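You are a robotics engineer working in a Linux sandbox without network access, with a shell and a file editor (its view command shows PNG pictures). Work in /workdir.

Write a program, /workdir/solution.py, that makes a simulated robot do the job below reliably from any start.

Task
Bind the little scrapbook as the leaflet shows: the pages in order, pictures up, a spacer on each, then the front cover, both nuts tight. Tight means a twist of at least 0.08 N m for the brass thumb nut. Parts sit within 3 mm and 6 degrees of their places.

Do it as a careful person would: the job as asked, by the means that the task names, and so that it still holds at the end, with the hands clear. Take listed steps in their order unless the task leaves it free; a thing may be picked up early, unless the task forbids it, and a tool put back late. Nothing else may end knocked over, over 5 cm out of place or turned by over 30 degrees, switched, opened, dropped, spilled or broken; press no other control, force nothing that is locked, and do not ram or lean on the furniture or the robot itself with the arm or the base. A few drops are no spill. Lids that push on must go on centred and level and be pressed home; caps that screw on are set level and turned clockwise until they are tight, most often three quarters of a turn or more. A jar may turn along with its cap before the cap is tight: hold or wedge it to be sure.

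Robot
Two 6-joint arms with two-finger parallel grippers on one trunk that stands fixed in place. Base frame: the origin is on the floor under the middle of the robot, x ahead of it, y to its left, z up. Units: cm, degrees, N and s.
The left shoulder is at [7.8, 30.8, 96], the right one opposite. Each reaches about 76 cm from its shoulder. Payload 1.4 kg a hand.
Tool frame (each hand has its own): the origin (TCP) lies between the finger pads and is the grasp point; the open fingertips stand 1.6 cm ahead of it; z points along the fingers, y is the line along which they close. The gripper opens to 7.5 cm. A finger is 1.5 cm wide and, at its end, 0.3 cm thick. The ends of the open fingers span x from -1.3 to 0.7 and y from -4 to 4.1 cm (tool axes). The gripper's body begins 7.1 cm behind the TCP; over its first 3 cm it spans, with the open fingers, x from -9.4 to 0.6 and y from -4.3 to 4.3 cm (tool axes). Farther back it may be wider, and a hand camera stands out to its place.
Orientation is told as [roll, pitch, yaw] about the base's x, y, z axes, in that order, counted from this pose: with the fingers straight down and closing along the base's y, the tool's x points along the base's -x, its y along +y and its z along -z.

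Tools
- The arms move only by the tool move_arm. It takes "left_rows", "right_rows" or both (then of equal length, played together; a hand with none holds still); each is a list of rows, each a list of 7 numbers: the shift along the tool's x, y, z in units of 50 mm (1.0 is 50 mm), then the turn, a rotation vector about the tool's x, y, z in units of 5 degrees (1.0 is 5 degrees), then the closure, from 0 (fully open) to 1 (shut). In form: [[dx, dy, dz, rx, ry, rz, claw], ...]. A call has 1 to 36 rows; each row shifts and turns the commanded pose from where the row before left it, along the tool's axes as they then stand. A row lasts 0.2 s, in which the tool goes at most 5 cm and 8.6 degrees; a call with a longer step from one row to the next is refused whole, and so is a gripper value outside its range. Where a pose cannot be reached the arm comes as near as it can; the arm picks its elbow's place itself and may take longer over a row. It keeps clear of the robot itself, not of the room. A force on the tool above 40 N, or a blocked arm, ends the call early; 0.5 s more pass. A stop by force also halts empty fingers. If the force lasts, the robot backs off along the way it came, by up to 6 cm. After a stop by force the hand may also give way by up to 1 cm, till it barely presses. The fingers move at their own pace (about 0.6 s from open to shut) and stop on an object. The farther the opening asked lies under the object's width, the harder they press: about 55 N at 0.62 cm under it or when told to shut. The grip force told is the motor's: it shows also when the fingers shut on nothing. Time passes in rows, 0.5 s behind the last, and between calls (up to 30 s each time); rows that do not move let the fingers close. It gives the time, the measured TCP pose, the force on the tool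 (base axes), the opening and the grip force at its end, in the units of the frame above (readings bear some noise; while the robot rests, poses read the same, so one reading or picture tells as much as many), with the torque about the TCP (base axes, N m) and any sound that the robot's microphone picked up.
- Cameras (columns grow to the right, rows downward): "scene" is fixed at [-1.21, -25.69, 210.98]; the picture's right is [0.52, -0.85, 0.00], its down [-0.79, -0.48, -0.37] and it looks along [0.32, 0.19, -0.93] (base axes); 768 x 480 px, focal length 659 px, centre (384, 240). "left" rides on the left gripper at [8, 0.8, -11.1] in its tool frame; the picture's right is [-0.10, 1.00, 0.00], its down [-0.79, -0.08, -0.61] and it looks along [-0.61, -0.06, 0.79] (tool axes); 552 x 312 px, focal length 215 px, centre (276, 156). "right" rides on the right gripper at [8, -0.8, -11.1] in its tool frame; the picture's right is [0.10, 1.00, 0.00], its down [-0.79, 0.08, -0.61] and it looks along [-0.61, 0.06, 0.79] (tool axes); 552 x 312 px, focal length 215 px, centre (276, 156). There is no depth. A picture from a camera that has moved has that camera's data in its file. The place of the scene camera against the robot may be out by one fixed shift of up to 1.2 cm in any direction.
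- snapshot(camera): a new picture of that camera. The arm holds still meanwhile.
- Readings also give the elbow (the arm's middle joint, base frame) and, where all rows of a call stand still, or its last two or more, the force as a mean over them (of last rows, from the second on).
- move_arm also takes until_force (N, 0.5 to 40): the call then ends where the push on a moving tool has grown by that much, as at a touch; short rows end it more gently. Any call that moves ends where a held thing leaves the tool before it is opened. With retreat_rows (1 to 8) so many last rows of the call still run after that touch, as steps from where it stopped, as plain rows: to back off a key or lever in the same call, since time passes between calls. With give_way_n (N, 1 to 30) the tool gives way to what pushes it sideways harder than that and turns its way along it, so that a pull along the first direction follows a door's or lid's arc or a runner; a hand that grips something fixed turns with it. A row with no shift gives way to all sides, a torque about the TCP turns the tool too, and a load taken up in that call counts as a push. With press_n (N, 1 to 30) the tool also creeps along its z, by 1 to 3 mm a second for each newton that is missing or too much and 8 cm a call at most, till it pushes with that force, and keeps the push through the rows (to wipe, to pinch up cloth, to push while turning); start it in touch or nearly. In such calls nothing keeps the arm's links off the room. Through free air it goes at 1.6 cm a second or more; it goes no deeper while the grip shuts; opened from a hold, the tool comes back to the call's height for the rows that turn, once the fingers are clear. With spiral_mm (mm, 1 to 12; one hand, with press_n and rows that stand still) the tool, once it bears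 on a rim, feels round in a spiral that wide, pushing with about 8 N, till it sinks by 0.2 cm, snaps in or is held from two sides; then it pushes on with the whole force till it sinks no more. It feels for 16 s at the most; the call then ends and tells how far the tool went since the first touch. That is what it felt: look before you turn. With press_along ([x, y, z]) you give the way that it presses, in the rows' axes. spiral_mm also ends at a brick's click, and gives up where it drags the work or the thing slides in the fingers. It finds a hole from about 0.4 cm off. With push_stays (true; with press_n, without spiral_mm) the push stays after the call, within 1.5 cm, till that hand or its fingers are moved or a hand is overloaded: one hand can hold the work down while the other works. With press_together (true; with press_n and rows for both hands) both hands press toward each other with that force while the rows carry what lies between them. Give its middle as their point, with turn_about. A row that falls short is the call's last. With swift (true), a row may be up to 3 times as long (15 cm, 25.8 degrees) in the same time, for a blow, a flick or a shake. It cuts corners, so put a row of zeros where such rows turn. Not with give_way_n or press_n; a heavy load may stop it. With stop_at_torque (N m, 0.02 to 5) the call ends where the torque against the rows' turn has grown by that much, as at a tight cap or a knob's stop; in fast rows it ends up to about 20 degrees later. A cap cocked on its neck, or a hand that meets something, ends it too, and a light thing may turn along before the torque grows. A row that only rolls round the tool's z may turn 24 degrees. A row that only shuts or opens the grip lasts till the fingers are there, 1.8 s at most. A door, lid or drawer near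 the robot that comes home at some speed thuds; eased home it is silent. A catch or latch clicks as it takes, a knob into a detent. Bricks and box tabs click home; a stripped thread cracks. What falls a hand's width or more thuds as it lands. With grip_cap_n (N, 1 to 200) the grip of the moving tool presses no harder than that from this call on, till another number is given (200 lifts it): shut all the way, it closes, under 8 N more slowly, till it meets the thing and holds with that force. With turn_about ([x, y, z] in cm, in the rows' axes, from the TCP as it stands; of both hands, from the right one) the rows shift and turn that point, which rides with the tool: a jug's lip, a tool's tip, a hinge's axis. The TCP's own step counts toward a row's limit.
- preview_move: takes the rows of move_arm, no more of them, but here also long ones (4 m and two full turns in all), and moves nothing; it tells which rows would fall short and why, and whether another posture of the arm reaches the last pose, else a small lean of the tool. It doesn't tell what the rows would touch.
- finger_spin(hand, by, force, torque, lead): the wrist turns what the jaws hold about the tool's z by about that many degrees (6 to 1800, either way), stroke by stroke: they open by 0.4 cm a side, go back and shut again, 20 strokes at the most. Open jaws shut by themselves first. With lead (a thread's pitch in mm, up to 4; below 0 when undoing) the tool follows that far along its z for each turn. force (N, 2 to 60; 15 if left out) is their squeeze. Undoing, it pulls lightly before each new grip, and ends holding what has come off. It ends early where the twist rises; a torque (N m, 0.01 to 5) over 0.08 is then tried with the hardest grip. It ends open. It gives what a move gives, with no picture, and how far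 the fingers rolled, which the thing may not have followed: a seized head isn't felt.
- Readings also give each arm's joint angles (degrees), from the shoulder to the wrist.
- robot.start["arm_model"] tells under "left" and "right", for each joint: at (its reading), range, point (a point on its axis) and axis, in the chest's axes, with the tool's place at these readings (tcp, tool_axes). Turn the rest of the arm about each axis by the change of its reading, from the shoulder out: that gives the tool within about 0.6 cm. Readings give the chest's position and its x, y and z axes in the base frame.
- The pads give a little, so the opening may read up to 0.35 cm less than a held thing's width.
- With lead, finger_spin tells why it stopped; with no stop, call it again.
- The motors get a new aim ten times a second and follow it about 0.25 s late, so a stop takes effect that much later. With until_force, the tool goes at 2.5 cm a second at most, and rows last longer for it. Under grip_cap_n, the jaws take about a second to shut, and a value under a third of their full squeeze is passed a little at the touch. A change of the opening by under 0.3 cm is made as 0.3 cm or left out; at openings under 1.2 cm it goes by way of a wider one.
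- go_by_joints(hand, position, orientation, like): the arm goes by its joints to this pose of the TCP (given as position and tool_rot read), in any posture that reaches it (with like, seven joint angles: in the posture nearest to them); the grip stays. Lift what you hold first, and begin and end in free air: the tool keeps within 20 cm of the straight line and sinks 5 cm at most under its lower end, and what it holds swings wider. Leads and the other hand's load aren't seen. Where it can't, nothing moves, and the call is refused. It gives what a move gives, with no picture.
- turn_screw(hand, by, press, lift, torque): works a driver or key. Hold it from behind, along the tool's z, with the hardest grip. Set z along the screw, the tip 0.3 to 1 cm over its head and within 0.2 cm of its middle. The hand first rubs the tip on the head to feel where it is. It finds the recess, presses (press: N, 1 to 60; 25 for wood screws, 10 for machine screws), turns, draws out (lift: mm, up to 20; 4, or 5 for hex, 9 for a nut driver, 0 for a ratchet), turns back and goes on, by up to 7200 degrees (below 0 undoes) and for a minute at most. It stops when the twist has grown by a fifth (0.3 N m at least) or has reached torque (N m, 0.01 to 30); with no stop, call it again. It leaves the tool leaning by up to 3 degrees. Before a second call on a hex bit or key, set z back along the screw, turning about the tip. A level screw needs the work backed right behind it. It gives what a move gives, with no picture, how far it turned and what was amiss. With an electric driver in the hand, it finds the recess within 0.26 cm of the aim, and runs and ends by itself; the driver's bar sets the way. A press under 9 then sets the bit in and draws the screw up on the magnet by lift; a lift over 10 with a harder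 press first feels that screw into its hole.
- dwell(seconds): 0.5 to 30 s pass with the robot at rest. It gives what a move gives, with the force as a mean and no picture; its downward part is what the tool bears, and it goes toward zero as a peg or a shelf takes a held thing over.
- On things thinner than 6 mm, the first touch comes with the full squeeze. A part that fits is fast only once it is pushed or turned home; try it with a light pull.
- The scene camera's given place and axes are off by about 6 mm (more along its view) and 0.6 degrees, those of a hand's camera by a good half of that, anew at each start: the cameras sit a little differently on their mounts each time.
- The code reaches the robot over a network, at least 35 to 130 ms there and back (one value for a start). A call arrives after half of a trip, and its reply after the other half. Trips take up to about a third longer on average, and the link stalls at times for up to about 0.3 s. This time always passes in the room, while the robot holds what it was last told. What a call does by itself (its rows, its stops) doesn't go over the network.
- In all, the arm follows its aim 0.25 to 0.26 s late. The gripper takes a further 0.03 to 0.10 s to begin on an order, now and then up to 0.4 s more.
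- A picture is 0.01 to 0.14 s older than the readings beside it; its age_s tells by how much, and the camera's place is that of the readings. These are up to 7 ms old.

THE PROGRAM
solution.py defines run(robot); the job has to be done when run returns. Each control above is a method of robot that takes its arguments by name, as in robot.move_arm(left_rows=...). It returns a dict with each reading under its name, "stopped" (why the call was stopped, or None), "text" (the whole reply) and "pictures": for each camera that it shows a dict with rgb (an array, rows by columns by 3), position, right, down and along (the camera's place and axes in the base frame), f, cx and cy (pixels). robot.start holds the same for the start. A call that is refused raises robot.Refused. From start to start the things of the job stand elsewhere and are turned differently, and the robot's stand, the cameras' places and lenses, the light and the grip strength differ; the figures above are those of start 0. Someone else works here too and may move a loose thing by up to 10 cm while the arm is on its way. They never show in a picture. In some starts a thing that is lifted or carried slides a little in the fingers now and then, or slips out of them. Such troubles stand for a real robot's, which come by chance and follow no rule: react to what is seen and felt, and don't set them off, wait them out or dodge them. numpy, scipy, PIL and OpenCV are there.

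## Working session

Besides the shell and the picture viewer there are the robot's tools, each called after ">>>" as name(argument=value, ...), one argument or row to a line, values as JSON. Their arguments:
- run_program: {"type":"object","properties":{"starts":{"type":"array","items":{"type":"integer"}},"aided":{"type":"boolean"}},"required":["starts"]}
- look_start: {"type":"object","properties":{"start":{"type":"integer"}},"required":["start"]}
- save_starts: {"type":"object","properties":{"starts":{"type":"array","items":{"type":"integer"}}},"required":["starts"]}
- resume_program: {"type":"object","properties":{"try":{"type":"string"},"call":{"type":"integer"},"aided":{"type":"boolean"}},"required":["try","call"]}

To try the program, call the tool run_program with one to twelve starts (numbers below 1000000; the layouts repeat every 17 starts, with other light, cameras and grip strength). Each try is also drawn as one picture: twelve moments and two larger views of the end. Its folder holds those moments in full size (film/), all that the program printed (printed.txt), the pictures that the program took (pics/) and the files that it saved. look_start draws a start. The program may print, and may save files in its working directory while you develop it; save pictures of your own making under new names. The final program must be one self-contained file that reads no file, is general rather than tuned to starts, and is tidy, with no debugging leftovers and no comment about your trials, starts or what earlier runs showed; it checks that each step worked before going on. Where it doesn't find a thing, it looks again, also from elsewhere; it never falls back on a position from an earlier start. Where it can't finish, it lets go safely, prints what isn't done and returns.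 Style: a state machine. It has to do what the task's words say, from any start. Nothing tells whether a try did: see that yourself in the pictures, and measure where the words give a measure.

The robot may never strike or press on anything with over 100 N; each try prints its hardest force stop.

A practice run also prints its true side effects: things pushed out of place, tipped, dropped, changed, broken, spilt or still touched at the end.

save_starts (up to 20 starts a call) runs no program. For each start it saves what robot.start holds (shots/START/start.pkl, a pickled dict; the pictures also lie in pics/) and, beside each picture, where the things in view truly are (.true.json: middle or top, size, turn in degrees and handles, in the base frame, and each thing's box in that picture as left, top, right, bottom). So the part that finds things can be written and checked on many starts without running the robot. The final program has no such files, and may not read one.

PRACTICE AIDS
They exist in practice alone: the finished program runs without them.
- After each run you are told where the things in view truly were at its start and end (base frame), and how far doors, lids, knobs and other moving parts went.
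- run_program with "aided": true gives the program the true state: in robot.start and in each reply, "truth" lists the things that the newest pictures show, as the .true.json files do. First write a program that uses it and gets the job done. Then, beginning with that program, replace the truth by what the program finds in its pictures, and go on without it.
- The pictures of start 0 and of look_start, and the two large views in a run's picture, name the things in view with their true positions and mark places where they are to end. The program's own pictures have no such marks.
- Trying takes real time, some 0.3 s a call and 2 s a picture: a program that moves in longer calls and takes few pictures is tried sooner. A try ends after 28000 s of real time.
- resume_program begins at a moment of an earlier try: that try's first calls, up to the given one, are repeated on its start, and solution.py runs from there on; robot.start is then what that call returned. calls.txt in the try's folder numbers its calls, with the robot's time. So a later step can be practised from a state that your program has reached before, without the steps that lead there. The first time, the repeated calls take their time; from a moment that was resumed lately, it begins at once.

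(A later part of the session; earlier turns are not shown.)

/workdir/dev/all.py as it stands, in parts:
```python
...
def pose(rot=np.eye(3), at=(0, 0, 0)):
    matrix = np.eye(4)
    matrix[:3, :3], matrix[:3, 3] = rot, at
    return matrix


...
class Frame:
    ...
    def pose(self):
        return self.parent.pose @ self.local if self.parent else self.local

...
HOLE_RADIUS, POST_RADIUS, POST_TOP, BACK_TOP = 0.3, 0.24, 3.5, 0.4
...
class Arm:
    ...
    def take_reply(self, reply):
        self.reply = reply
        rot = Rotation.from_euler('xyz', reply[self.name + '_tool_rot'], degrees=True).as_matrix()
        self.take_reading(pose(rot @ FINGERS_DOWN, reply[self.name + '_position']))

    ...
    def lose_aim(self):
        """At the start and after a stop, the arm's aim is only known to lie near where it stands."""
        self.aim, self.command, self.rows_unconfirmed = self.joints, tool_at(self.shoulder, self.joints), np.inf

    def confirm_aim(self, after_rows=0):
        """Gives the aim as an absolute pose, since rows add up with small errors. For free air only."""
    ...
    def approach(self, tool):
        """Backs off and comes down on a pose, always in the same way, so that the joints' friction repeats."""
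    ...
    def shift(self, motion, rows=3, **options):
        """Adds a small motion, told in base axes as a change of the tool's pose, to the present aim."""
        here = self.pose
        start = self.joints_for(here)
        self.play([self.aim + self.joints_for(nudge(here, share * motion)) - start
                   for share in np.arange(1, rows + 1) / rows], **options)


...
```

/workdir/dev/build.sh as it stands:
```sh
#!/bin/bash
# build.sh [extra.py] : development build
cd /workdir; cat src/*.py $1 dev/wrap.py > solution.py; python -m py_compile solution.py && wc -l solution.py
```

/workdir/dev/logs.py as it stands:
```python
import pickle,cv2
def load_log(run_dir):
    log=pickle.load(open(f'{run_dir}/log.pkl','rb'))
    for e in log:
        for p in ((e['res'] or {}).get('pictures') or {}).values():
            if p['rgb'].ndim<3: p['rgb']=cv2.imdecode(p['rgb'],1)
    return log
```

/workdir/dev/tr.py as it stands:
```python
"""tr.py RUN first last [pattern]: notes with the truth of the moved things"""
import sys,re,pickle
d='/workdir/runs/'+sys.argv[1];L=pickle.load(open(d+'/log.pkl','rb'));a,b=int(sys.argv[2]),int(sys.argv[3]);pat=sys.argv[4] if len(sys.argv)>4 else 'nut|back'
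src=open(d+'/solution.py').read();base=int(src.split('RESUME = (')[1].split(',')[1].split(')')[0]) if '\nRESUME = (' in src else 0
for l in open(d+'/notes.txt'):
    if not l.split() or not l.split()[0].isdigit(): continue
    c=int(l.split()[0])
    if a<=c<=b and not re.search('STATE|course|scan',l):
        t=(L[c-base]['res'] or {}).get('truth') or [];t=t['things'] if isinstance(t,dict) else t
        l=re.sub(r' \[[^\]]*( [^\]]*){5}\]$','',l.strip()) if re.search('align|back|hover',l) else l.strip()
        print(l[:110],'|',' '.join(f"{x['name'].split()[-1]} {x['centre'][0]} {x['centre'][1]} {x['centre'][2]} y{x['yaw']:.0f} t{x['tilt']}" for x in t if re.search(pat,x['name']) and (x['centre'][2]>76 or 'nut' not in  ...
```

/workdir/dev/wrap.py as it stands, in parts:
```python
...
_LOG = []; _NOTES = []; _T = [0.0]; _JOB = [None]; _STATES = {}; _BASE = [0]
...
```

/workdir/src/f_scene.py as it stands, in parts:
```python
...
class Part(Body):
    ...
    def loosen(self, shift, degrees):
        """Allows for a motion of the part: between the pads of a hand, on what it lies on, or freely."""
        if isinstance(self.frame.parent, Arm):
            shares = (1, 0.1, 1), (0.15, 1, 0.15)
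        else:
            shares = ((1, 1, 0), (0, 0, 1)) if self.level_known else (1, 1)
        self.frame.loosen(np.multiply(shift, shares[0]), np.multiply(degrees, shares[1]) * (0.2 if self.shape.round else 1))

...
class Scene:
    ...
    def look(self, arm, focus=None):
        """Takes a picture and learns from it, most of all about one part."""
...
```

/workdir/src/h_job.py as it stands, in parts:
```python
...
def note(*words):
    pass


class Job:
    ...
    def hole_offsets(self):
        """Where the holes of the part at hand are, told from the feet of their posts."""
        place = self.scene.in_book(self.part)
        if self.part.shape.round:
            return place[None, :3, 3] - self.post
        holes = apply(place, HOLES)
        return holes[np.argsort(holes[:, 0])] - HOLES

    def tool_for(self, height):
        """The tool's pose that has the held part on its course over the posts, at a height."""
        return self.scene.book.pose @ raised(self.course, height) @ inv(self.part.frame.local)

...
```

```bash
cd /workdir && grep -n "" runs/022_start136061/notes.txt | grep -E "align|pushed|SETBACK|course|lifted|above|released" | awk -F: '{print $2}' | cut -c1-150 | sed -n 1,140p
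```

```text
27 50s lifted 5.58 [0.00 0.13 -0.10 0.51 -0.10 -0.89] 0.94
27 50s course 3.00 [0.00 0.00 0.09 -4.00 -3.00 0.10] None
30 54s above [0.17 0.47 6.40 0.16 0.48 6.62] 0.81
30 54s course 3.13 [0.00 0.00 0.09 -4.00 -3.00 0.10] None
32 57s align [-0.18 -0.10 3.81 -0.18 -0.10 3.99] 0.78 [0.12 -0.03 -0.41 0.38 -0.15 -0.25]
34 60s align [0.12 0.14 3.70 0.11 0.15 3.88] 0.84 [0.02 -0.14 -0.40 0.46 -0.03 -0.18]
36 62s align [-0.14 0.13 3.80 -0.14 0.14 3.97] 0.80 [0.02 0.05 -0.83 0.59 -0.01 -0.25]
38 65s align [0.08 -0.02 3.92 0.08 -0.00 4.13] 0.81 [0.10 0.19 -0.91 0.73 -0.21 -0.28]
40 67s pushed [0.10 0.08 2.63 0.10 0.09 2.83] 0.90 [-0.2, 0.8, 2.1]
42 71s pushed [0.12 0.02 2.53 0.11 0.01 2.70] 0.84 [-0.9, 0.7, 4.9]
45 76s released [-0.01 0.03 0.40 -0.52 -0.22 0.35] 0.96
59 97s lifted 5.58 [0.00 -0.04 -0.18 -0.05 0.26 -0.05] 1.00
59 97s course 5.86 [0.00 0.00 0.09 -1.00 -3.00 0.03] None
62 102s above [-0.01 0.09 6.34 -0.01 0.12 6.54] 0.91
62 102s course 5.96 [0.00 0.00 0.09 -1.00 -3.00 0.03] None
64 104s align [-0.09 -0.12 3.69 -0.10 -0.11 3.86] 0.76 [-0.10 -0.22 -0.13 0.24 0.02 -0.04]
66 106s align [0.16 -0.13 3.79 0.15 -0.12 3.98] 0.86 [0.02 -0.37 0.11 0.31 -0.11 -0.23]
68 109s align [0.03 -0.21 3.57 0.02 -0.23 3.74] 0.90 [0.09 -0.17 -0.18 0.43 -0.12 -0.07]
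70 112s align [0.06 -0.06 3.82 0.06 -0.05 4.02] 0.99 [0.04 -0.49 0.59 -0.03 0.08 -0.09]
72 113s pushed [0.01 0.01 2.45 0.00 0.04 2.64] 0.93 [0.1, -0.6, 1.3]
74 115s pushed [-0.04 -0.00 1.37 -0.04 0.03 1.56] 1.00 [1.0, 0.5, 0.3]
77 118s released [-0.02 -0.00 0.56 0.04 0.18 0.25] 0.82
91 141s lifted 5.58 [0.02 0.00 -0.27 0.32 -0.00 -0.22] 0.96
91 141s course 5.17 [0.00 0.00 0.09 -7.00 -3.00 0.18] None
94 146s above [-0.06 0.46 6.15 -0.06 0.48 6.36] 0.95
94 146s course 5.23 [0.00 0.00 0.19 -4.00 -6.00 0.21] None
96 149s align [0.05 -0.06 4.10 0.03 -0.05 4.48] 0.97 [-0.03 -0.04 -0.35 0.29 -0.14 -0.05]
98 152s align [-0.04 0.19 3.53 -0.05 0.21 3.89] 0.98 [-0.06 -0.27 -0.21 0.18 -0.09 0.03]
100 154s align [0.08 -0.04 4.19 0.06 -0.02 4.57] 0.98 [-0.01 -0.08 -0.07 0.05 -0.06 -0.11]
102 157s align [-0.07 0.26 3.49 -0.09 0.27 3.83] 0.98 [-0.09 -0.34 0.04 -0.14 0.09 0.05]
104 160s align [-0.02 0.07 3.83 -0.04 0.09 4.22] 0.98 [-0.11 -0.21 -0.20 -0.03 0.07 0.20]
106 161s pushed [0.04 0.10 2.42 0.01 0.12 2.81] 0.97 [1.0, -0.5, 1.1]
108 163s pushed [0.06 0.10 1.99 0.04 0.12 2.38] 0.92 [0.0, -0.4, 2.1]
111 166s released [0.04 0.03 0.88 -0.71 -0.48 -0.25] 0.94
125 188s lifted 5.56 [-0.06 -0.01 -0.32 -0.86 0.08 -0.38] 0.76
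125 188s course 2.75 [0.00 0.00 0.09 4.71 -1.57 -179.91] None
128 197s above [-0.26 -0.93 4.62 -0.26 -0.97 4.72] 0.97
128 197s course 3.28 [0.00 0.00 0.09 4.71 -1.57 -179.91] None
130 200s align [-0.14 0.12 4.08 -0.14 0.12 4.28] 0.97 [-0.02 0.00 -0.23 0.37 -0.03 -0.17]
132 202s align [-0.21 0.08 3.78 -0.22 0.10 3.97] 0.97 [-0.03 0.01 -0.22 0.29 -0.09 -0.18]
134 205s align [-0.11 -0.07 3.24 -0.11 -0.06 3.43] 0.90 [0.02 -0.14 -0.78 0.97 -0.24 -0.29]
136 208s align [-0.15 0.12 4.20 -0.16 0.13 4.38] 0.96 [-0.02 -0.03 -0.61 0.61 -0.26 -0.26]
138 210s align [-0.05 -0.07 3.89 -0.06 -0.07 4.09] 0.99 [0.00 0.07 -0.74 0.69 -0.13 -0.25]
140 212s pushed [-0.09 -0.05 2.63 -0.09 -0.06 2.83] 0.98 [0.2, -0.6, 1.3]
142 213s pushed [-0.07 -0.05 2.39 -0.07 -0.05 2.59] 0.97 [0.3, -0.1, 3.7]
145 216s released [0.05 0.01 1.12 -0.14 -0.72 179.96] 0.96
163 246s lifted 5.58 [0.02 0.31 -0.24 0.34 0.19 0.45] 0.92
163 246s course 2.61 [0.00 0.00 0.09 -4.00 -3.00 0.10] None
166 253s above [0.13 0.54 6.64 0.12 0.54 6.85] 0.82
166 253s course 2.78 [0.00 0.00 0.09 -4.00 -3.00 0.10] None
168 256s align [-0.29 0.02 3.65 -0.29 0.02 3.80] 0.84 [-0.00 0.09 -1.26 1.05 -0.07 -0.26]
170 258s align [0.18 0.01 3.98 0.18 0.01 4.18] 0.84 [0.02 -0.13 -0.55 0.59 -0.15 -0.13]
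172 261s align [0.15 0.16 4.10 0.14 0.15 4.30] 0.85 [-0.07 -0.17 -0.05 0.07 -0.07 0.14]
174 263s align [-0.14 0.02 3.64 -0.14 0.02 3.82] 0.82 [0.02 -0.03 -0.53 0.36 -0.17 0.10]
176 266s align [0.16 0.22 3.70 0.16 0.25 3.89] 0.90 [-0.04 -0.05 -0.56 0.50 -0.22 0.05]
178 269s align [-0.12 -0.06 3.82 -0.13 -0.06 4.00] 0.82 [-0.01 -0.11 -0.39 0.38 -0.17 0.02]
180 271s align [-0.11 -0.02 4.05 -0.11 -0.01 4.22] 0.85 [0.05 0.00 -0.29 0.14 -0.11 -0.11]
182 273s pushed [-0.06 0.15 2.49 -0.07 0.16 2.66] 0.88 [1.0, 0.1, 0.3]
184 277s pushed [-0.00 0.15 2.20 -0.01 0.16 2.37] 0.87 [0.0, 0.2, 0.1]
187 282s released [-0.01 0.04 1.41 -0.50 0.10 0.07] 0.90
199 302s lifted 5.56 [0.00 0.01 -0.21 -0.56 0.35 -0.24] 0.74
199 302s course 2.29 [0.00 0.00 0.09 4.71 -1.57 -179.91] None
203 311s above [0.24 -0.76 6.64 0.24 -0.81 6.85] 0.92
203 311s course 2.60 [0.00 0.00 0.09 4.71 -1.57 -179.91] None
205 314s align [0.02 0.18 4.04 0.01 0.17 4.23] 0.99 [-0.06 -0.26 0.06 0.20 0.04 -0.12]
207 316s align [-0.17 -0.01 3.89 -0.18 -0.01 4.09] 0.95 [-0.06 0.00 -0.42 0.49 -0.03 -0.08]
209 319s align [-0.13 -0.06 3.51 -0.14 -0.06 3.70] 0.90 [-0.00 0.08 -0.95 0.98 -0.12 -0.08]
211 321s align [-0.10 0.05 4.03 -0.11 0.05 4.23] 0.96 [-0.06 0.14 -0.89 0.93 0.01 -0.00]
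213 324s align [0.00 -0.00 4.10 -0.00 0.01 4.30] 0.96 [-0.06 0.05 -0.36 0.46 0.08 -0.15]
215 325s pushed [-0.01 0.01 2.49 -0.02 0.03 2.68] 0.85 [-0.3, -0.4, 0.9]
218 328s released [-0.02 0.01 1.60 -0.07 -0.02 -179.86] 1.00
234 352s lifted 5.58 [0.02 0.17 -0.25 0.52 0.17 0.12] 0.95
234 352s course 5.32 [0.00 0.00 0.19 -4.00 -6.00 0.21] None
237 356s above [0.13 0.58 6.55 0.10 0.61 6.96] 0.93
237 356s course 5.33 [0.00 0.00 0.19 -4.00 -6.00 0.21] None
239 359s align [-0.02 -0.14 3.98 -0.04 -0.12 4.38] 0.94 [0.15 -0.28 -0.26 0.20 -0.27 -0.10]
241 362s align [0.09 0.20 3.67 0.07 0.22 4.05] 0.94 [0.05 -0.21 -0.53 0.41 -0.23 -0.03]
243 365s align [0.09 -0.00 3.89 0.07 0.02 4.26] 0.96 [0.06 -0.18 -0.56 0.53 -0.14 -0.17]
245 367s pushed [0.11 -0.05 2.97 0.09 -0.02 3.35] 0.94 [0.2, 0.1, 0.2]
247 368s pushed [0.13 -0.03 2.92 0.11 -0.00 3.30] 0.95 [2.6, -1.1, 5.2]
249 371s align [0.03 0.07 3.86 0.01 0.08 4.22] 0.94 [0.04 -0.27 -0.23 0.15 -0.11 -0.03]
251 373s pushed [0.18 0.02 2.98 0.16 0.03 3.35] 0.94 [-0.8, 0.2, 0.6]
253 375s pushed [0.18 0.03 2.95 0.16 0.04 3.32] 0.96 [-2.6, 1.3, 3.0]
255 378s align [0.07 -0.20 3.49 0.05 -0.16 3.86] 0.96 [0.11 -0.28 -0.57 0.77 -0.03 -0.16]
257 380s align [0.08 0.03 4.32 0.06 0.04 4.71] 0.96 [0.19 -0.09 -0.30 0.42 -0.17 -0.10]
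259 383s align [0.22 0.07 3.75 0.20 0.11 4.13] 0.98 [0.12 -0.17 -0.21 0.60 -0.17 -0.18]
261 386s align [-0.33 0.07 3.43 -0.35 0.09 3.76] 0.94 [0.17 -0.16 -0.64 0.69 -0.04 -0.29]
263 388s align [0.15 0.23 3.87 0.13 0.25 4.26] 0.97 [0.08 -0.12 -0.68 0.76 -0.06 -0.16]
265 391s align [0.12 0.22 3.47 0.10 0.24 3.83] 0.97 [-0.01 -0.51 -0.31 0.58 -0.08 -0.13]
267 394s align [-0.00 0.03 3.76 -0.02 0.05 4.13] 0.96 [0.02 -0.59 -0.26 0.57 -0.13 -0.09]
269 395s pushed [0.15 -0.05 3.43 0.13 -0.02 3.82] 0.96 [0.2, -1.6, 2.8]
271 398s align [0.06 0.08 3.91 0.04 0.09 4.30] 0.97 [-0.01 -0.13 -1.16 1.38 -0.04 -0.02]
273 400s pushed [0.05 0.03 2.98 0.03 0.04 3.37] 0.97 [-0.3, 0.0, 1.6]
275 402s pushed [0.06 0.03 2.95 0.03 0.04 3.34] 0.96 [-1.1, -0.1, 4.0]
277 404s align [0.12 0.10 4.00 0.10 0.12 4.38] 0.96 [-0.01 -0.10 -0.85 1.12 -0.07 -0.03]
279 407s align [-0.09 0.10 3.83 -0.11 0.12 4.20] 0.98 [0.05 0.01 -1.05 1.12 -0.19 -0.11]
279 407s SETBACK the pink page does not go on the posts
282 410s course 5.02 [0.00 0.00 0.09 -4.00 -3.00 0.10] None
285 413s above [0.01 -0.16 6.98 0.00 -0.16 7.19] 0.92
285 413s course 4.65 [0.00 0.00 0.09 -4.00 -3.00 0.10] None
287 416s align [-0.14 0.22 3.96 -0.14 0.22 4.15] 0.96 [0.04 0.28 -1.41 1.07 -0.23 -0.02]
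289 419s align [-0.10 -0.02 4.15 -0.10 -0.03 4.34] 0.99 [0.11 0.28 -0.91 0.52 -0.20 0.01]
291 421s align [0.08 0.03 3.57 0.08 0.05 3.74] 0.97 [0.06 0.06 -0.81 0.61 -0.09 -0.05]
293 423s pushed [0.09 0.07 2.95 0.09 0.10 3.12] 0.97 [0.3, 0.6, 1.5]
295 425s pushed [0.10 0.06 2.92 0.09 0.08 3.09] 0.95 [-1.1, 1.3, 4.1]
297 428s align [-0.22 0.09 3.47 -0.23 0.10 3.63] 0.94 [0.15 0.26 -1.47 0.93 -0.22 -0.08]
299 430s align [0.12 0.16 4.06 0.11 0.17 4.25] 0.95 [0.10 0.33 -1.29 0.74 -0.24 -0.02]
301 433s align [-0.00 0.03 4.04 -0.01 0.04 4.21] 0.96 [0.11 0.32 -0.93 0.33 -0.21 -0.05]
303 435s pushed [0.08 -0.00 2.92 0.07 0.02 3.09] 0.97 [-1.6, 0.4, 4.1]
305 437s pushed [0.10 0.00 2.90 0.09 0.03 3.07] 0.96 [-0.4, -0.6, 3.0]
307 442s align [0.09 0.14 3.69 0.09 0.17 3.86] 0.98 [0.04 0.29 -0.98 0.42 -0.19 -0.17]
309 445s align [-0.09 0.07 3.57 -0.09 0.08 3.74] 0.95 [0.09 0.26 -1.18 0.55 -0.17 -0.18]
311 446s pushed [0.07 0.05 2.96 0.07 0.06 3.14] 0.96 [-0.5, 0.6, -0.3]
313 448s pushed [0.08 0.05 2.90 0.08 0.06 3.10] 0.97 [-1.4, -0.2, 3.9]
315 451s align [0.11 -0.02 3.81 0.10 -0.02 4.00] 0.99 [0.17 -0.13 -0.26 0.02 -0.25 -0.24]
317 453s pushed [0.22 -0.04 3.50 0.22 -0.02 3.69] 0.96 [1.4, -1.1, 6.8]
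319 456s align [0.11 0.11 4.19 0.10 0.12 4.40] 0.96 [0.10 0.14 -0.36 0.05 -0.10 -0.17]
321 458s align [-0.02 0.29 3.63 -0.02 0.31 3.79] 0.96 [0.02 -0.11 -0.01 -0.35 -0.15 -0.13]
323 461s align [0.00 -0.04 4.05 -0.00 -0.04 4.24] 0.97 [0.07 -0.01 0.08 -0.47 -0.09 -0.05]
325 463s pushed [0.09 0.05 2.92 0.09 0.08 3.11] 0.97 [-1.5, -0.3, 3.8]
327 465s pushed [0.09 0.06 2.91 0.09 0.08 3.10] 0.96 [0.2, 1.6, 4.9]
329 468s align [-0.00 0.11 3.26 -0.00 0.13 3.42] 0.96 [0.08 -0.41 0.26 -0.41 -0.19 -0.20]
331 470s align [0.10 0.26 3.97 0.09 0.27 4.17] 0.98 [0.03 -0.21 0.01 -0.40 -0.38 -0.12]
331 470s SETBACK the pink page does not go on the posts
359 512s lifted 5.58 [0.02 0.34 -0.11 0.17 0.07 -1.10] 0.98
359 512s course 7.08 [0.00 0.00 0.19 -4.00 -6.00 0.21] None
362 517s above [0.09 0.43 6.56 0.07 0.44 6.96] 0.94
362 517s course 6.90 [0.00 0.00 0.19 -4.00 -6.00 0.21] None
364 519s align [-0.24 -0.18 4.01 -0.26 -0.17 4.37] 0.94 [0.01 -0.08 -0.41 0.28 0.13 -0.06]
366 522s align [0.06 0.14 3.54 0.04 0.17 3.91] 0.96 [0.06 -0.34 -0.20 0.23 -0.18 -0.12]
368 525s align [0.05 0.13 3.50 0.03 0.14 3.86] 0.95 [-0.00 -0.59 -0.04 0.21 -0.11 -0.04]
370 528s align [-0.03 -0.02 3.81 -0.05 -0.00 4.20] 0.94 [0.08 -0.31 -0.62 0.62 -0.14 -0.04]
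372 529s pushed [0.05 -0.04 3.05 0.02 -0.01 3.44] 0.91 [-1.5, 1.3, 1.5]
374 532s align [0.11 -0.07 4.22 0.09 -0.05 4.59] 0.98 [0.10 -0.48 0.28 -0.04 -0.11 -0.03]
376 534s align [-0.04 0.04 3.63 -0.06 0.07 3.99] 0.93 [0.08 -0.43 -0.10 0.31 0.04 -0.09]
378 536s pushed [0.03 0.06 2.82 0.01 0.10 3.20] 0.89 [-0.5, -0.5, 0.6]
380 538s pushed [0.04 0.07 2.80 0.02 0.10 3.18] 0.93 [-1.4, 1.1, 3.1]
382 541s align [0.08 0.11 3.54 0.06 0.12 3.91] 0.94 [0.07 -0.78 0.28 0.16 -0.03 -0.01]
384 542s pushed [0.12 0.10 3.47 0.10 0.13 3.86] 0.95 [1.3, -1.0, 5.3]
386 545s align [-0.07 0.11 3.75 -0.09 0.15 4.10] 0.93 [0.09 -0.82 0.39 -0.05 -0.10 -0.13]
```

```bash
cd /workdir && grep -E "SETBACK|STATE (choose|finish)" runs/022_start119037/notes.txt | cut -c1-150; python - <<'E'
exec(open('/workdir/dev/logs.py').read())
L=load_log('/workdir/runs/022_start119037')
for c in range(20,32):
    e=L[c];r=e['res'];t=r.get('truth') or [];t=t['things'] if isinstance(t,dict) else t
    print(c,e['name'],{k:(len(v) if isinstance(v,list) else v) for k,v in e['args'].items()},r.get('stopped'),r.get('left_width'),r.get('left_finger_force'),r.get('left_position'),[(x['centre'],x['yaw'],x['tilt']) for x in t if 'blue' in x['name']])
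print(L[26]['res']['text'][:900])
E
```

```text
13 26s STATE choose None
26 47s SETBACK the left arm stopped: stopped in row 4 (left hand): the held thing left the tool; the commanded pose is now the measured one
27 48s SETBACK the left arm stopped: stopped in row 1 (left hand): the held thing left the tool; the commanded pose is now the measured one
34 57s STATE choose blue page
41 70s STATE choose blue page
75 114s STATE choose None
105 159s STATE choose None
139 207s STATE choose None
188 278s SETBACK the spacer does not go on the posts
207 298s STATE choose None
241 342s STATE choose None
278 398s STATE choose None
363 500s SETBACK the pink page does not go on the posts
394 534s STATE choose None
437 598s STATE choose None
491 663s SETBACK the front cover does not go on the posts
535 713s SETBACK the front cover does not go on the posts
542 722s STATE choose front cover
550 740s STATE choose front cover
602 806s SETBACK the front cover does not go on the posts
609 816s STATE choose front cover
617 834s STATE choose front cover
642 868s STATE choose None
672 914s SETBACK the nut is not on its post
676 918s STATE choose nut
805 1203s STATE choose None
813 1219s STATE choose None
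821 1233s STATE choose None
829 1247s STATE choose None
837 1261s STATE choose None
845 1275s STATE choose None
853 1289s STATE choose None
861 1303s STATE choose None
869 1317s STATE choose None
877 1331s STATE choose None
885 1344s STATE choose None
893 1358s STATE choose None
901 1372s STATE choose None
20 move_arm {'left_rows': 8} None 7.5 0.1 [42.02, 15.25, 77.35] [([42.0, 10.0, 75.7], -90.0, 0)]
21 snapshot {'camera': 'left'} None None None None [([42.0, 10.0, 75.7], -90.0, 0)]
22 move_arm {'left_rows': 4} None 7.5 0.0 [41.99, 15.26, 76.09] [([42.0, 10.0, 75.7], -90.0, 0)]
23 snapshot {'camera': 'left'} None None None None [([42.0, 10.0, 75.7], -90.0, 0)]
24 move_arm {'left_rows': 1, 'grip_cap_n': 14} None 5.59 10.5 [41.91, 15.38, 75.93] [([41.9, 9.9, 75.7], -89.0, 0)]
25 snapshot {'camera': 'left'} None None None None [([41.9, 9.9, 75.7], -89.0, 0)]
26 move_arm {'left_rows': 4} stopped in row 4 (left hand): the held thing left the tool; the commanded pose is now the measured one 4.22 0.0 [41.51, 15.59, 77.43] [([41.2, 10.2, 75.7], -90.0, 0)]
27 move_arm {'left_rows': 4} stopped in row 1 (left hand): the held thing left the tool; the commanded pose is now the measured one 3.32 0.1 [41.49, 15.55, 77.43] [([41.2, 10.2, 75.7], -90.0, 0)]
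28 move_arm {'left_rows': 4} None 1.23 0.2 [41.32, 15.52, 82.51] [([41.2, 10.2, 75.7], -90.0, 0)]
29 go_by_joints {'hand': 'left', 'position': 3, 'orientation': 3, 'like': 7} None 0.0 44.6 [41.36, 15.65, 82.56] [([41.2, 10.2, 75.7], -90.0, 0)]
30 snapshot {'camera': 'left'} None None None None [([41.2, 10.2, 75.7], -90.0, 0)]
31 move_arm {'left_rows': 7} None 0.0 43.9 [42.24, 15.18, 77.04] [([41.2, 10.2, 75.7], -90.0, 1)]
time_s: 47.3
left_position: [41.51, 15.59, 77.43]
left_tool_rot: [-4.4, -18.3, -87.5]
left_contact_force: [-2.6, -0.2, -0.3]
left_wrist_torque: [-0.05, -0.02, 0.01]
left_width: 4.22
left_finger_force: 0.0
left_joint angles: [19.9, 38.1, 0.0, 101.6, 37.4, 71.4, -67.8]
left_elbow: [23.2, 23.81, 116.81]
right_position: [30.91, -36.72, 93.72]
right_tool_rot: [-0.1, -10.7, 0.5]
right_contact_force: [1.3, -0.3, -0.4]
right_wrist_torque: [-0.01, 0.01, 0.0]
right_width: 7.5
right_finger_force: 0.0
right_joint angles: [-14.3, -2.7, 0.0, 116.1, 56.2, 87.4, -14.6]
right_elbow: [6.7, -30.19, 122.39]
left joints allow a turn about the tool's z of: [50.0, -190.0]
chest position: [0.0, 0.01, 96.01]
chest axes: [[1.0, 0.0, 0.0], [0.0, 1.0, 0.0], [0.0, 0.0, 1.0]]
stopped in row 4 (left hand): the held thing left the tool; the commanded pose is now the measured one
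```

```bash
cd /workdir && python dev/tr.py 022_start119037 642 690 'nut|back' | cut -c1-220; python dev/tr.py 022_start119037 437 642 'front' | grep -E "pushed|SETB|lifted|released|shut" | cut -c1-170
```

```text
642 868s released [-0.04 -0.00 2.37 -0.55 -0.10 0.12] 0.98 | nut 50.0 -33.9 74.9 y121 t0 nut 51.7 -42.6 74.9 y-71 t0 back 49.5 -5.0 77.1 y-90 t0
647 876s hover [0.05 0.20 0.15] 1.00 | nut 50.0 -33.9 74.9 y121 t0 nut 51.7 -42.6 74.9 y-71 t0 back 49.5 -5.0 77.1 y-90 t0
649 878s hover [-0.05 0.09 -0.00] 1.00 | nut 50.0 -33.9 74.9 y121 t0 nut 51.7 -42.6 74.9 y-71 t0 back 49.5 -5.0 77.1 y-90 t0
651 880s down [-0.04 0.00 -0.03] 1.00 | nut 50.0 -33.9 74.9 y121 t0 nut 51.7 -42.6 74.9 y-71 t0 back 49.5 -5.0 77.1 y-90 t0
653 882s shut 1.50 37.60 [0.55 -33.55 -1.04 -0.04 0.37 0.00] 0.72 | nut 50.0 -33.9 74.9 y121 t0 nut 51.7 -42.6 74.9 y-71 t0 back 49.5 -5.0 77.1 y-90 t0
655 884s lifted 1.50 [0.03 -0.00 0.02 -0.08 0.13 0.26] 0.72 | nut 48.9 -33.8 75.4 y121 t3 nut 51.7 -42.6 74.9 y-71 t0 back 49.5 -5.0 77.1 y-90 t0
658 890s above [-0.06 -0.52 5.47] 0.91 | nut 51.3 -0.9 81.4 y-171 t1 nut 51.7 -42.6 74.9 y-71 t0 back 49.5 -5.0 77.1 y-90 t0
660 894s align [0.17 -0.29 3.77] 0.77 | nut 51.5 -0.7 79.8 y179 t0 nut 51.7 -42.6 74.9 y-71 t0 back 49.5 -5.0 77.1 y-90 t0
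662 897s align [-0.04 -0.18 3.94] 0.73 | nut 51.3 -0.6 79.9 y179 t1 nut 51.7 -42.6 74.9 y-71 t0 back 49.5 -5.0 77.1 y-90 t0
664 899s align [0.05 -0.05 3.99] 0.68 | nut 51.4 -0.4 80.0 y179 t1 nut 51.7 -42.6 74.9 y-71 t0 back 49.5 -5.0 77.1 y-90 t0
666 901s pushed [0.30 0.23 3.75] 0.77 [1.7, -0.7, 0.9] | nut 51.6 -0.2 79.8 y180 t2 nut 51.7 -42.6 74.9 y-71 t0 back 49.5 -5.0 77.1 y-90 t0
667 906s twist 119.84 119.84 1.50 None 0.03 | nut 51.1 -0.6 79.5 y60 t2 nut 51.7 -42.6 74.9 y-71 t0 back 49.5 -5.0 77.1 y-90 t0
669 909s strokes right (100.0, -30.0) 25.00 [1.80 0.00 3.37 0.00 0.00 0.00] 0.77 | nut 50.9 -0.8 79.1 y59 t38 nut 51.7 -42.6 74.9 y-71 t0 back 49.5 -5.0 77.1 y-90 t0
672 914s off 0.16 | nut 50.9 -0.8 79.1 y59 t38 nut 51.7 -42.6 74.9 y-71 t0 back 49.5 -5.0 77.1 y-90 t0
672 914s SETBACK the nut is not on its post | nut 50.9 -0.8 79.1 y59 t38 nut 51.7 -42.6 74.9 y-71 t0 back 49.5 -5.0 77.1 y-90 t0
681 926s hover [-0.07 0.25 -0.09] 0.86 | nut 50.9 -0.8 79.1 y59 t38 nut 51.7 -42.6 74.9 y-71 t0 back 49.5 -5.0 77.1 y-90 t0
683 929s hover [0.01 0.00 0.00] 0.83 | nut 50.9 -0.8 79.1 y59 t38 nut 51.7 -42.6 74.9 y-71 t0 back 49.5 -5.0 77.1 y-90 t0
685 931s down [-0.01 -0.02 -0.15] 0.89 | nut 50.9 -0.8 79.1 y59 t38 nut 51.7 -42.6 74.9 y-71 t0 back 49.5 -5.0 77.1 y-90 t0
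687 933s shut 1.54 38.40 [2.21 -42.20 -1.02 0.09 0.34 0.00] 0.79 | nut 50.9 -0.8 79.1 y58 t39 nut 51.6 -42.5 74.9 y-71 t0 back 49.5 -5.0 77.1 y-90 t0
689 935s lifted 1.54 [-0.03 -0.02 0.05 0.05 -0.13 0.23] 0.81 | nut 51.0 -0.8 79.1 y57 t39 nut 50.7 -42.2 75.2 y-71 t2 back 49.5 -5.0 77.1 y-90 t0
437 598s released [-0.02 0.02 2.12 0.37 0.11 179.49] 0.94 | front 51.2 -21.6 75.6 y-90 t0
448 611s shut 5.76 17.30 [1.61 -16.51 0.03 -0.25 -0.26 0.62] 1.00 | front 51.2 -21.6 75.6 y-89 t0
450 613s lifted 5.76 [-0.01 0.16 -0.13 0.34 0.21 -0.39] 0.98 | front 50.2 -21.8 76.0 y-89 t2
459 624s pushed [0.01 -0.02 3.45 0.01 -0.02 3.46] 0.96 [2.3, 0.3, 6.8] | front 49.4 -5.2 79.2 y-90 t1
463 629s pushed [0.05 -0.02 3.46 0.05 -0.01 3.45] 0.95 [0.7, -0.4, 5.3] | front 49.4 -5.2 79.1 y-90 t1
477 646s pushed [0.11 0.06 3.44 0.11 0.06 3.44] 1.00 [-0.2, -0.6, 5.7] | front 49.5 -5.2 79.1 y-90 t0
481 651s pushed [0.15 0.05 3.44 0.15 0.05 3.45] 0.99 [0.9, 0.7, 6.7] | front 49.5 -5.2 79.1 y-90 t1
487 658s pushed [0.11 -0.04 3.44 0.11 -0.04 3.45] 0.99 [0.4, -1.4, 5.2] | front 49.5 -5.3 79.1 y-90 t1
491 663s SETBACK the front cover does not go on the posts | front 49.5 -5.4 79.7 y-90 t1
505 677s pushed [-0.00 0.02 3.44 -0.00 0.02 3.43] 0.95 [1.4, -0.4, 6.7] | front 49.4 -5.3 79.1 y-90 t1
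513 687s pushed [-0.02 -0.07 3.44 -0.02 -0.06 3.45] 0.95 [1.5, -0.3, 6.6] | front 49.4 -5.4 79.1 y-90 t1
517 691s pushed [0.07 -0.03 3.46 0.07 -0.03 3.44] 0.94 [0.0, 0.0, 4.0] | front 49.4 -5.3 79.1 y-90 t1
525 701s pushed [0.08 0.03 3.44 0.08 0.02 3.43] 0.95 [1.6, 0.0, 8.3] | front 49.4 -5.2 79.1 y-91 t1
531 708s pushed [0.05 -0.09 3.44 0.05 -0.08 3.44] 0.95 [0.0, -1.0, 5.5] | front 49.4 -5.3 79.1 y-90 t0
535 713s SETBACK the front cover does not go on the posts | front 49.3 -5.4 79.4 y-90 t1
563 759s shut 5.79 16.50 [2.00 -16.54 0.01 -0.37 -0.20 0.57] 0.99 | front 51.6 -21.6 75.6 y-89 t0
565 761s lifted 5.79 [-0.01 -0.04 -0.35 0.06 0.03 0.42] 0.99 | front 50.7 -21.8 76.1 y-89 t2
586 788s pushed [0.18 0.03 3.44 0.18 0.03 3.43] 0.96 [3.2, 1.2, 5.9] | front 49.6 -5.2 79.1 y-90 t1
592 794s pushed [0.21 0.08 3.42 0.21 0.08 3.42] 0.96 [1.3, -0.1, 4.9] | front 49.6 -5.2 79.1 y-90 t0
600 804s pushed [0.11 0.02 3.41 0.11 0.03 3.42] 0.94 [1.4, 1.3, 7.5] | front 49.6 -5.3 79.1 y-90 t0
602 806s SETBACK the front cover does not go on the posts | front 49.4 -5.4 79.2 y-90 t1
626 848s shut 5.76 16.80 [2.28 -16.46 0.01 -0.31 -0.21 1.36] 1.00 | front 51.9 -21.5 75.6 y-89 t0
628 850s lifted 5.76 [-0.01 0.11 -0.12 0.72 -0.16 -0.15] 0.99 | front 51.0 -21.8 76.0 y-89 t2
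639 864s pushed [-0.07 -0.05 2.57 -0.07 -0.05 2.56] 0.90 [0.5, -0.5, 1.4] | front 49.4 -5.1 78.2 y-90 t1
642 868s released [-0.04 -0.00 2.37 -0.55 -0.10 0.12] 0.98 | front 49.4 -5.1 78.0 y-90 t0
```

```bash
cd /workdir && grep -l "spiral_mm\|press_n" runs/*/solution.py old/*/* dev/*.py 2>/dev/null; python dev/tr.py 022_start119037 451 535 'front|back' | grep -E "pushed|align" | cut -c1-190 | head -24; python - <<'E'
exec(open('/workdir/dev/logs.py').read())
L=load_log('/workdir/runs/022_start119037')
t=L[459]['res']['truth'];t=t['things'] if isinstance(t,dict) else t
for x in t: print(str(x)[:330])
E
```

```text
455 620s align [-0.10 -0.24 3.54 -0.10 -0.24 3.50] 0.98 | front 49.3 -5.5 79.3 y-90 t2 back 49.5 -5.0 77.1 y-90 t0
457 622s align [0.06 -0.00 3.65 0.06 -0.00 3.66] 0.91 | front 49.4 -5.2 79.3 y-90 t1 back 49.5 -5.0 77.1 y-90 t0
459 624s pushed [0.01 -0.02 3.45 0.01 -0.02 3.46] 0.96 [2.3, 0.3, 6.8] | front 49.4 -5.2 79.2 y-90 t1 back 49.5 -5.0 77.1 y-90 t0
461 627s align [0.03 -0.06 3.60 0.03 -0.05 3.58] 0.93 | front 49.4 -5.3 79.3 y-90 t1 back 49.5 -5.0 77.1 y-90 t0
463 629s pushed [0.05 -0.02 3.46 0.05 -0.01 3.45] 0.95 [0.7, -0.4, 5.3] | front 49.4 -5.2 79.1 y-90 t1 back 49.5 -5.0 77.1 y-90 t0
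465 632s align [0.05 -0.11 3.85 0.05 -0.11 3.85] 0.91 | front 49.4 -5.3 79.5 y-90 t1 back 49.5 -5.0 77.1 y-90 t0
467 634s align [0.08 -0.22 4.10 0.08 -0.23 4.10] 0.89 | front 49.4 -5.5 79.8 y-91 t1 back 49.5 -5.0 77.1 y-90 t0
469 637s align [0.17 -0.10 3.78 0.17 -0.10 3.77] 0.92 | front 49.5 -5.4 79.5 y-90 t1 back 49.5 -5.0 77.1 y-90 t0
471 639s align [0.01 -0.07 3.52 0.01 -0.05 3.51] 0.93 | front 49.4 -5.3 79.2 y-90 t1 back 49.5 -5.0 77.1 y-90 t0
473 642s align [0.05 -0.22 3.62 0.05 -0.23 3.61] 0.95 | front 49.4 -5.5 79.3 y-91 t1 back 49.5 -5.0 77.1 y-90 t0
475 644s align [0.08 0.02 4.09 0.08 0.03 4.08] 0.89 | front 49.4 -5.2 79.7 y-90 t0 back 49.5 -5.0 77.1 y-90 t0
477 646s pushed [0.11 0.06 3.44 0.11 0.06 3.44] 1.00 [-0.2, -0.6, 5.7] | front 49.5 -5.2 79.1 y-90 t0 back 49.5 -5.0 77.1 y-90 t0
479 649s align [0.00 -0.11 3.75 0.00 -0.11 3.75] 0.92 | front 49.4 -5.3 79.5 y-90 t1 back 49.5 -5.0 77.1 y-90 t0
481 651s pushed [0.15 0.05 3.44 0.15 0.05 3.45] 0.99 [0.9, 0.7, 6.7] | front 49.5 -5.2 79.1 y-90 t1 back 49.5 -5.0 77.1 y-90 t0
483 653s align [-0.07 -0.17 3.80 -0.07 -0.17 3.78] 0.91 | front 49.3 -5.4 79.5 y-90 t1 back 49.5 -5.0 77.1 y-90 t0
485 656s align [0.09 -0.07 3.74 0.09 -0.07 3.75] 0.91 | front 49.5 -5.3 79.4 y-90 t1 back 49.5 -5.0 77.1 y-90 t0
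487 658s pushed [0.11 -0.04 3.44 0.11 -0.04 3.45] 0.99 [0.4, -1.4, 5.2] | front 49.5 -5.3 79.1 y-90 t1 back 49.5 -5.0 77.1 y-90 t0
489 660s align [0.14 -0.03 3.69 0.14 -0.01 3.68] 0.90 | front 49.5 -5.3 79.4 y-90 t1 back 49.5 -5.0 77.1 y-90 t0
491 663s align [0.10 -0.13 4.03 0.10 -0.12 4.03] 0.91 | front 49.5 -5.4 79.7 y-90 t1 back 49.5 -5.0 77.1 y-90 t0
499 670s align [0.17 0.02 3.98 0.17 0.01 4.00] 0.90 | front 49.5 -5.3 79.7 y-91 t1 back 49.5 -5.0 77.1 y-90 t0
501 673s align [-0.12 -0.20 3.46 -0.12 -0.21 3.46] 0.94 | front 49.2 -5.4 79.2 y-90 t1 back 49.5 -5.0 77.1 y-90 t0
503 676s align [-0.03 -0.02 4.06 -0.03 -0.01 4.05] 0.90 | front 49.3 -5.3 79.8 y-90 t1 back 49.5 -5.0 77.1 y-90 t0
505 677s pushed [-0.00 0.02 3.44 -0.00 0.02 3.43] 0.95 [1.4, -0.4, 6.7] | front 49.4 -5.3 79.1 y-90 t1 back 49.5 -5.0 77.1 y-90 t0
507 680s align [0.15 -0.17 3.69 0.15 -0.17 3.70] 0.91 | front 49.5 -5.4 79.4 y-90 t1 back 49.5 -5.0 77.1 y-90 t0
{'name': 'blue scrapbook page', 'centre': [49.5, -4.9, 76.0], 'size': [11.2, 5.6, 0.5], 'yaw': -90.0, 'tilt': 0, 'foot_top_z': [75.8, 76.3]}
{'name': 'grey spacer strip', 'centre': [49.4, -0.3, 76.1], 'size': [1.7, 5.6, 0.3], 'yaw': 90.0, 'tilt': 0, 'foot_top_z': [76.0, 76.3]}
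{'name': 'yellow scrapbook page', 'centre': [49.4, -4.9, 76.6], 'size': [11.2, 5.6, 0.5], 'yaw': -90.0, 'tilt': 0, 'foot_top_z': [76.3, 76.8]}
{'name': 'grey spacer strip', 'centre': [49.4, -0.2, 76.6], 'size': [1.7, 5.6, 0.3], 'yaw': 90.0, 'tilt': 0, 'foot_top_z': [76.5, 76.8]}
{'name': 'green scrapbook page', 'centre': [49.2, -5.0, 77.1], 'size': [11.2, 5.6, 0.5], 'yaw': -92.0, 'tilt': 0, 'foot_top_z': [76.8, 77.3]}
{'name': 'grey spacer strip', 'centre': [49.4, -0.3, 77.1], 'size': [1.7, 5.6, 0.3], 'yaw': 88.0, 'tilt': 0, 'foot_top_z': [77.0, 77.3]}
{'name': 'pink scrapbook page', 'centre': [49.3, -4.9, 77.6], 'size': [11.2, 5.6, 0.5], 'yaw': -92.0, 'tilt': 0, 'foot_top_z': [77.3, 77.8]}
{'name': 'grey spacer strip', 'centre': [49.4, -0.2, 77.7], 'size': [1.7, 5.6, 0.3], 'yaw': 89.0, 'tilt': 0, 'foot_top_z': [77.5, 77.8]}
{'name': 'scrapbook front', 'centre': [49.4, -5.2, 79.2], 'size': [11.5, 5.8, 0.4], 'yaw': -90.0, 'tilt': 1, 'foot_top_z': [78.9, 79.4]}
{'name': 'brass thumb nut', 'centre': [50.0, -33.9, 74.9], 'size': [1.6, 1.6, 1.0], 'yaw': 121.0, 'tilt': 0, 'foot_top_z': [74.4, 75.4]}
{'name': 'brass thumb nut', 'centre': [51.7, -42.6, 74.9], 'size': [1.6, 1.6, 1.0], 'yaw': -71.0, 'tilt': 0, 'foot_top_z': [74.4, 75.4]}
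{'name': 'scrapbook back', 'centre': [49.5, -5.0, 77.1], 'size': [11.5, 5.8, 3.5], 'yaw': -90.0, 'tilt': 0, 'foot_top_z': [75.4, 78.9]}
{'name': 'green craft board', 'centre': [47.0, -5.0, 74.6], 'size': [76.0, 30.0, 2.2], 'yaw': -90.0, 'tilt': 0, 'foot_top_z': [73.5, 75.7]}
{'name': 'scrapbook leaflet', 'centre': [81.1, -6.4, 86.8], 'size': [42.0, 19.3, 26.5], 'yaw': -78.0, 'tilt': 0, 'foot_top_z': [73.5, 100.0]}
{'name': 'orange t-shirt', 'centre': [61.1, 53.7, 77.3], 'corners': [[67.0, 43.2, 74.2], [65.9, 62.0, 74.1], [54.6, 64.4, 74.2], [54.1, 51.3, 74.5]], 'top_z': 86.7, 'own_corners': [[53.8, 53.7, 73.6], [61.0, 55.1, 73.6], [66.4, 44.4, 73.6], [56.2, 62.1, 73.6]], 'lies_open': 0.19, 'neck': [69.0, 52.7, 74.2]}
```

```bash
cd /workdir && grep -E "STATE (thread|set_nut)" runs/022_start119037/notes.txt | head -20; cat dev/x_nut.py; cat dev/track.py | head -40; python dev/ov.py 022_start119037 "[459]" 2 1
```

```text
58 94s STATE thread blue page
90 142s STATE thread spacer
124 189s STATE thread yellow page
156 237s STATE thread spacer
194 283s STATE thread spacer
224 323s STATE thread green page
257 372s STATE thread spacer
293 423s STATE thread pink page
369 505s STATE thread pink page
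412 567s STATE thread spacer
453 617s STATE thread front cover
497 668s STATE thread front cover
568 765s STATE thread front cover
631 854s STATE thread front cover
658 890s STATE set_nut nut
692 941s STATE set_nut nut
def truth():
    things = _LOG[-1]['res'].get('truth') or []
    if isinstance(things, dict): things = things['things']
    return [(t['name'][-4:], t['centre'], t['yaw'], t['tilt']) for t in things if ('nut' in t['name'] and t['centre'][2] > 76) or 'back' in t['name']]
_note = note
def note(*w): _note(*w, *(truth() if w[0] in ('align', 'pushed', 'started', 'back', 'off') else ()))
def experiment(job):
    job.todo = ['nut', 'nut']; stroke = Job.stroke
    def short(self):
        state = stroke(self)
        if self.strokes >= 2: self.arm.shift(np.r_[0, 0, 2.6, 0, 0, 0], 4); return self.done()
        return state
    short.__name__ = 'stroke'; Job.stroke = short
    globals()['MOST_SETBACKS'] = 3
    job.run()
exec(open('/workdir/dev/fw.py').read()); exec(open('/workdir/dev/logs.py').read())
_w=open('/workdir/dev/wrap.py').read(); exec(_w[:_w.index('def note(')])
_cache={}
class Stub:
    Refused=type('Refused',(Exception,),{});entry=None
    def snapshot(s,camera): return s.entry['res']
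def track(run,call,last=None):
    """yields (call, job, arm) before each picture from a saved state on"""
    d='/workdir/runs/'+run
    if run not in _cache: _cache.clear();_cache[run]=load_log(d),pickle.load(open(d+'/states.pkl','rb'))
    log,st=_cache[run]; base=min(k for k in st if k!='first'); stub=Stub(); job=_load(st[call],stub,st['first'])
    for i in range(call-base+1,len(log) if last is None else min(len(log),last-base+1)):
        e=log[i]
        if e['res'] is None: continue
        if e['name']=='snapshot':
            stub.entry=e; yield i+base,job,job.scene.arms[e['args']['camera']=='right']
        else:
            for a in job.scene.arms: a.take_reply(e['res']) if a.name+'_rows' in e['args'] or e['args'].get('hand')==a.name else None
def states(run):
    return [(int(l.split()[0]),*l.strip().split(' ',4)[3:]) for l in open(f'/workdir/runs/{run}/notes.txt') if ' STATE ' in l]
459 {'board': np.float64(1.0), 'front cover': np.float64(0.96)} [-0.09  0.01  0.02 -0.17 -0.1  -0.36] [ 0.01 -0.02  3.46 -1.12 -0.13 -0.03]
```

View /workdir/v/a.png

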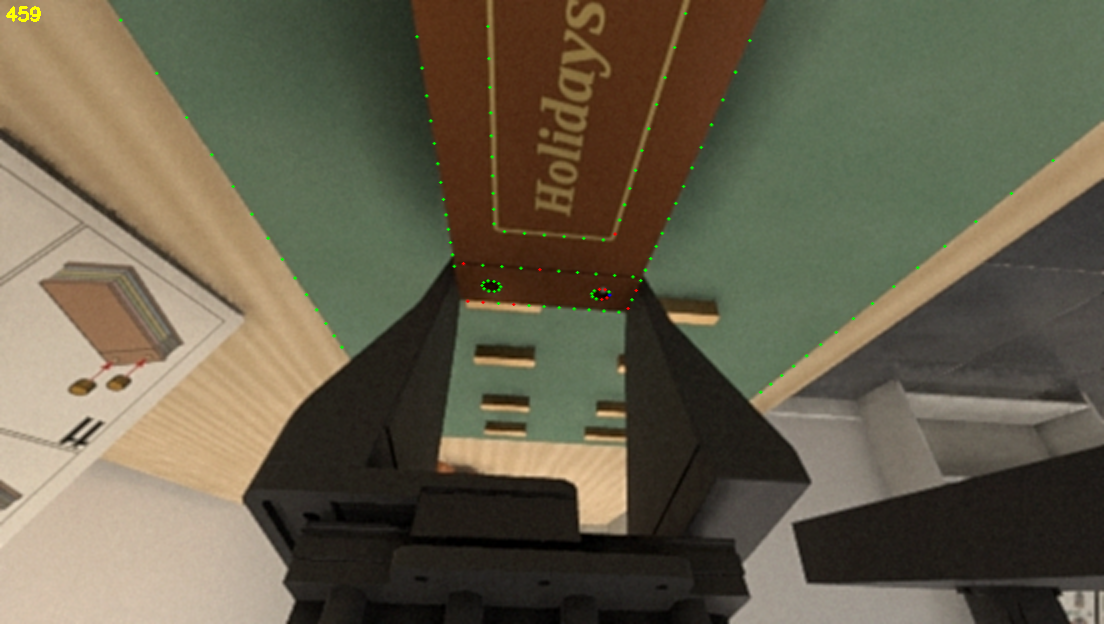

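```bash
cd /workdir && cat > dev/x.py <<'E'
RESUME = ('022_start119037', 453)
def tr(pat):
    things = _LOG[-1]['res'].get('truth') or []
    if isinstance(things, dict): things = things['things']
    return [(t['centre'], t['yaw'], t['tilt']) for t in things if pat in t['name'] or 'back' in t['name']]
def experiment(job):
    arm = job.arm
    for dx, dy, press, mm in ((0, 0, 4, 5), (0.2, 0.1, 4, 5), (-0.2, 0.3, 4, 5), (0.1, -0.1, 8, 4), (-0.1, 0.1, 2, 6), (0.3, 0.3, 4, 7)):
        arm.approach(pose(at=job.scene.book.pose[:3, :3] @ (dx, dy, 0)) @ job.tool_for(POST_TOP + 0.35))
        job.look(); note('before', job.hole_offsets(), tr('front'))
        down = (-arm.command[:3, :3].T @ Z).tolist()
        r = job.robot.move_arm(**{arm.name + '_rows': [[0, 0, 0, 0, 0, 0, 1.0]] * 2}, press_n=press, spiral_mm=mm, press_along=down)
        arm.take_reply(r); arm.lose_aim()
        note('spiral', r['stopped'], r['text'].split('\n')[-1], r[arm.name + '_contact_force'], arm.width)
        job.part.loosen(0.05, 3)
        job.look(); note('after', job.hole_offsets(), job.part.match, tr('front'))
        arm.shift(np.r_[0, 0, 3.5, 0, 0, 0], 6); arm.confirm_aim()
        job.look(); note('up', job.hole_offsets(), job.part.match, tr('front'))
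E
dev/build.sh dev/x.py
```

```text
1665 solution.py
```

>>> resume_program(
  try="022_start119037",
  call=453,
  aided=true,
)

```text
start 119037: the program ran to its end; ended at 752 s after 42 calls; force stops 0; side effects: mini front is still touched; picture: runs/023_start119037/film.png
truly, at the start (base frame, cm): blue scrapbook page middle [42.0, 10.0, 75.7], turned -90.0 degrees; grey spacer strip middle [41.5, -18.5, 75.5], turned -90.0 degrees; yellow scrapbook page middle [51.2, 24.5, 75.7], turned -90.0 degrees; grey spacer strip middle [41.5, -24.0, 75.5], turned -90.0 degrees; green scrapbook page middle [51.2, 10.0, 75.7], turned -90.0 degrees; grey spacer strip middle [41.5, -29.5, 75.5], turned -90.0 degrees; pink scrapbook page middle [42.0, 24.5, 75.7], turned -90.0 degrees; grey spacer strip middle [41.5, -35.0, 75.5], turned -90.0 degrees; scrapbook front middle [51.2, -21.6, 75.6], turned -90.0 degrees; brass thumb nut middle [50.0, -33.9, 74.9], turned 121.0 degrees; brass thumb nut middle [51.7, -42.6, 74.9], turned -71.0 degrees; green craft board middle [47.0, -5.0, 74.6], turned -90.0 degrees; scrapbook back middle [49.5, -5.1, 77.1], turned -90.0 degrees; orange t-shirt middle [61.1, 53.7, 77.3], its own corners (two of the hem, then the upper outer ends) [[53.8, 53.7, 73.6], [61.0, 55.1, 73.6], [66.4, 44.4, 73.6], [56.2, 62.1, 73.6]], the middle of its top edge [69.0, 52.7, 74.2], 19% lying open
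truly, at the end (base frame, cm): blue scrapbook page middle [49.5, -5.0, 76.1], turned -90.0 degrees; yellow scrapbook page middle [49.4, -5.0, 76.6], turned -90.0 degrees; green scrapbook page middle [49.2, -5.0, 77.1], turned -92.0 degrees; pink scrapbook page middle [49.3, -5.0, 77.6], turned -92.0 degrees; scrapbook front middle [49.5, -5.3, 80.8], turned -90.0 degrees; brass thumb nut middle [50.0, -33.9, 74.9], turned 121.0 degrees; brass thumb nut middle [51.7, -42.6, 74.9], turned -71.0 degrees; scrapbook back middle [49.5, -5.0, 77.1], turned -90.0 degrees; green craft board middle [47.0, -5.0, 74.6], turned -90.0 degrees; scrapbook leaflet middle [81.1, -6.4, 86.8], turned -78.0 degrees; orange t-shirt middle [61.1, 53.7, 77.3], its own corners (two of the hem, then the upper outer ends) [[53.8, 53.7, 73.6], [61.0, 55.1, 73.6], [66.4, 44.4, 73.6], [56.2, 62.1, 73.6]], the middle of its top edge [69.0, 52.7, 74.2], 19% lying open
real 380 sim 751.6 calls 43 todo 3 setbacks 0
```

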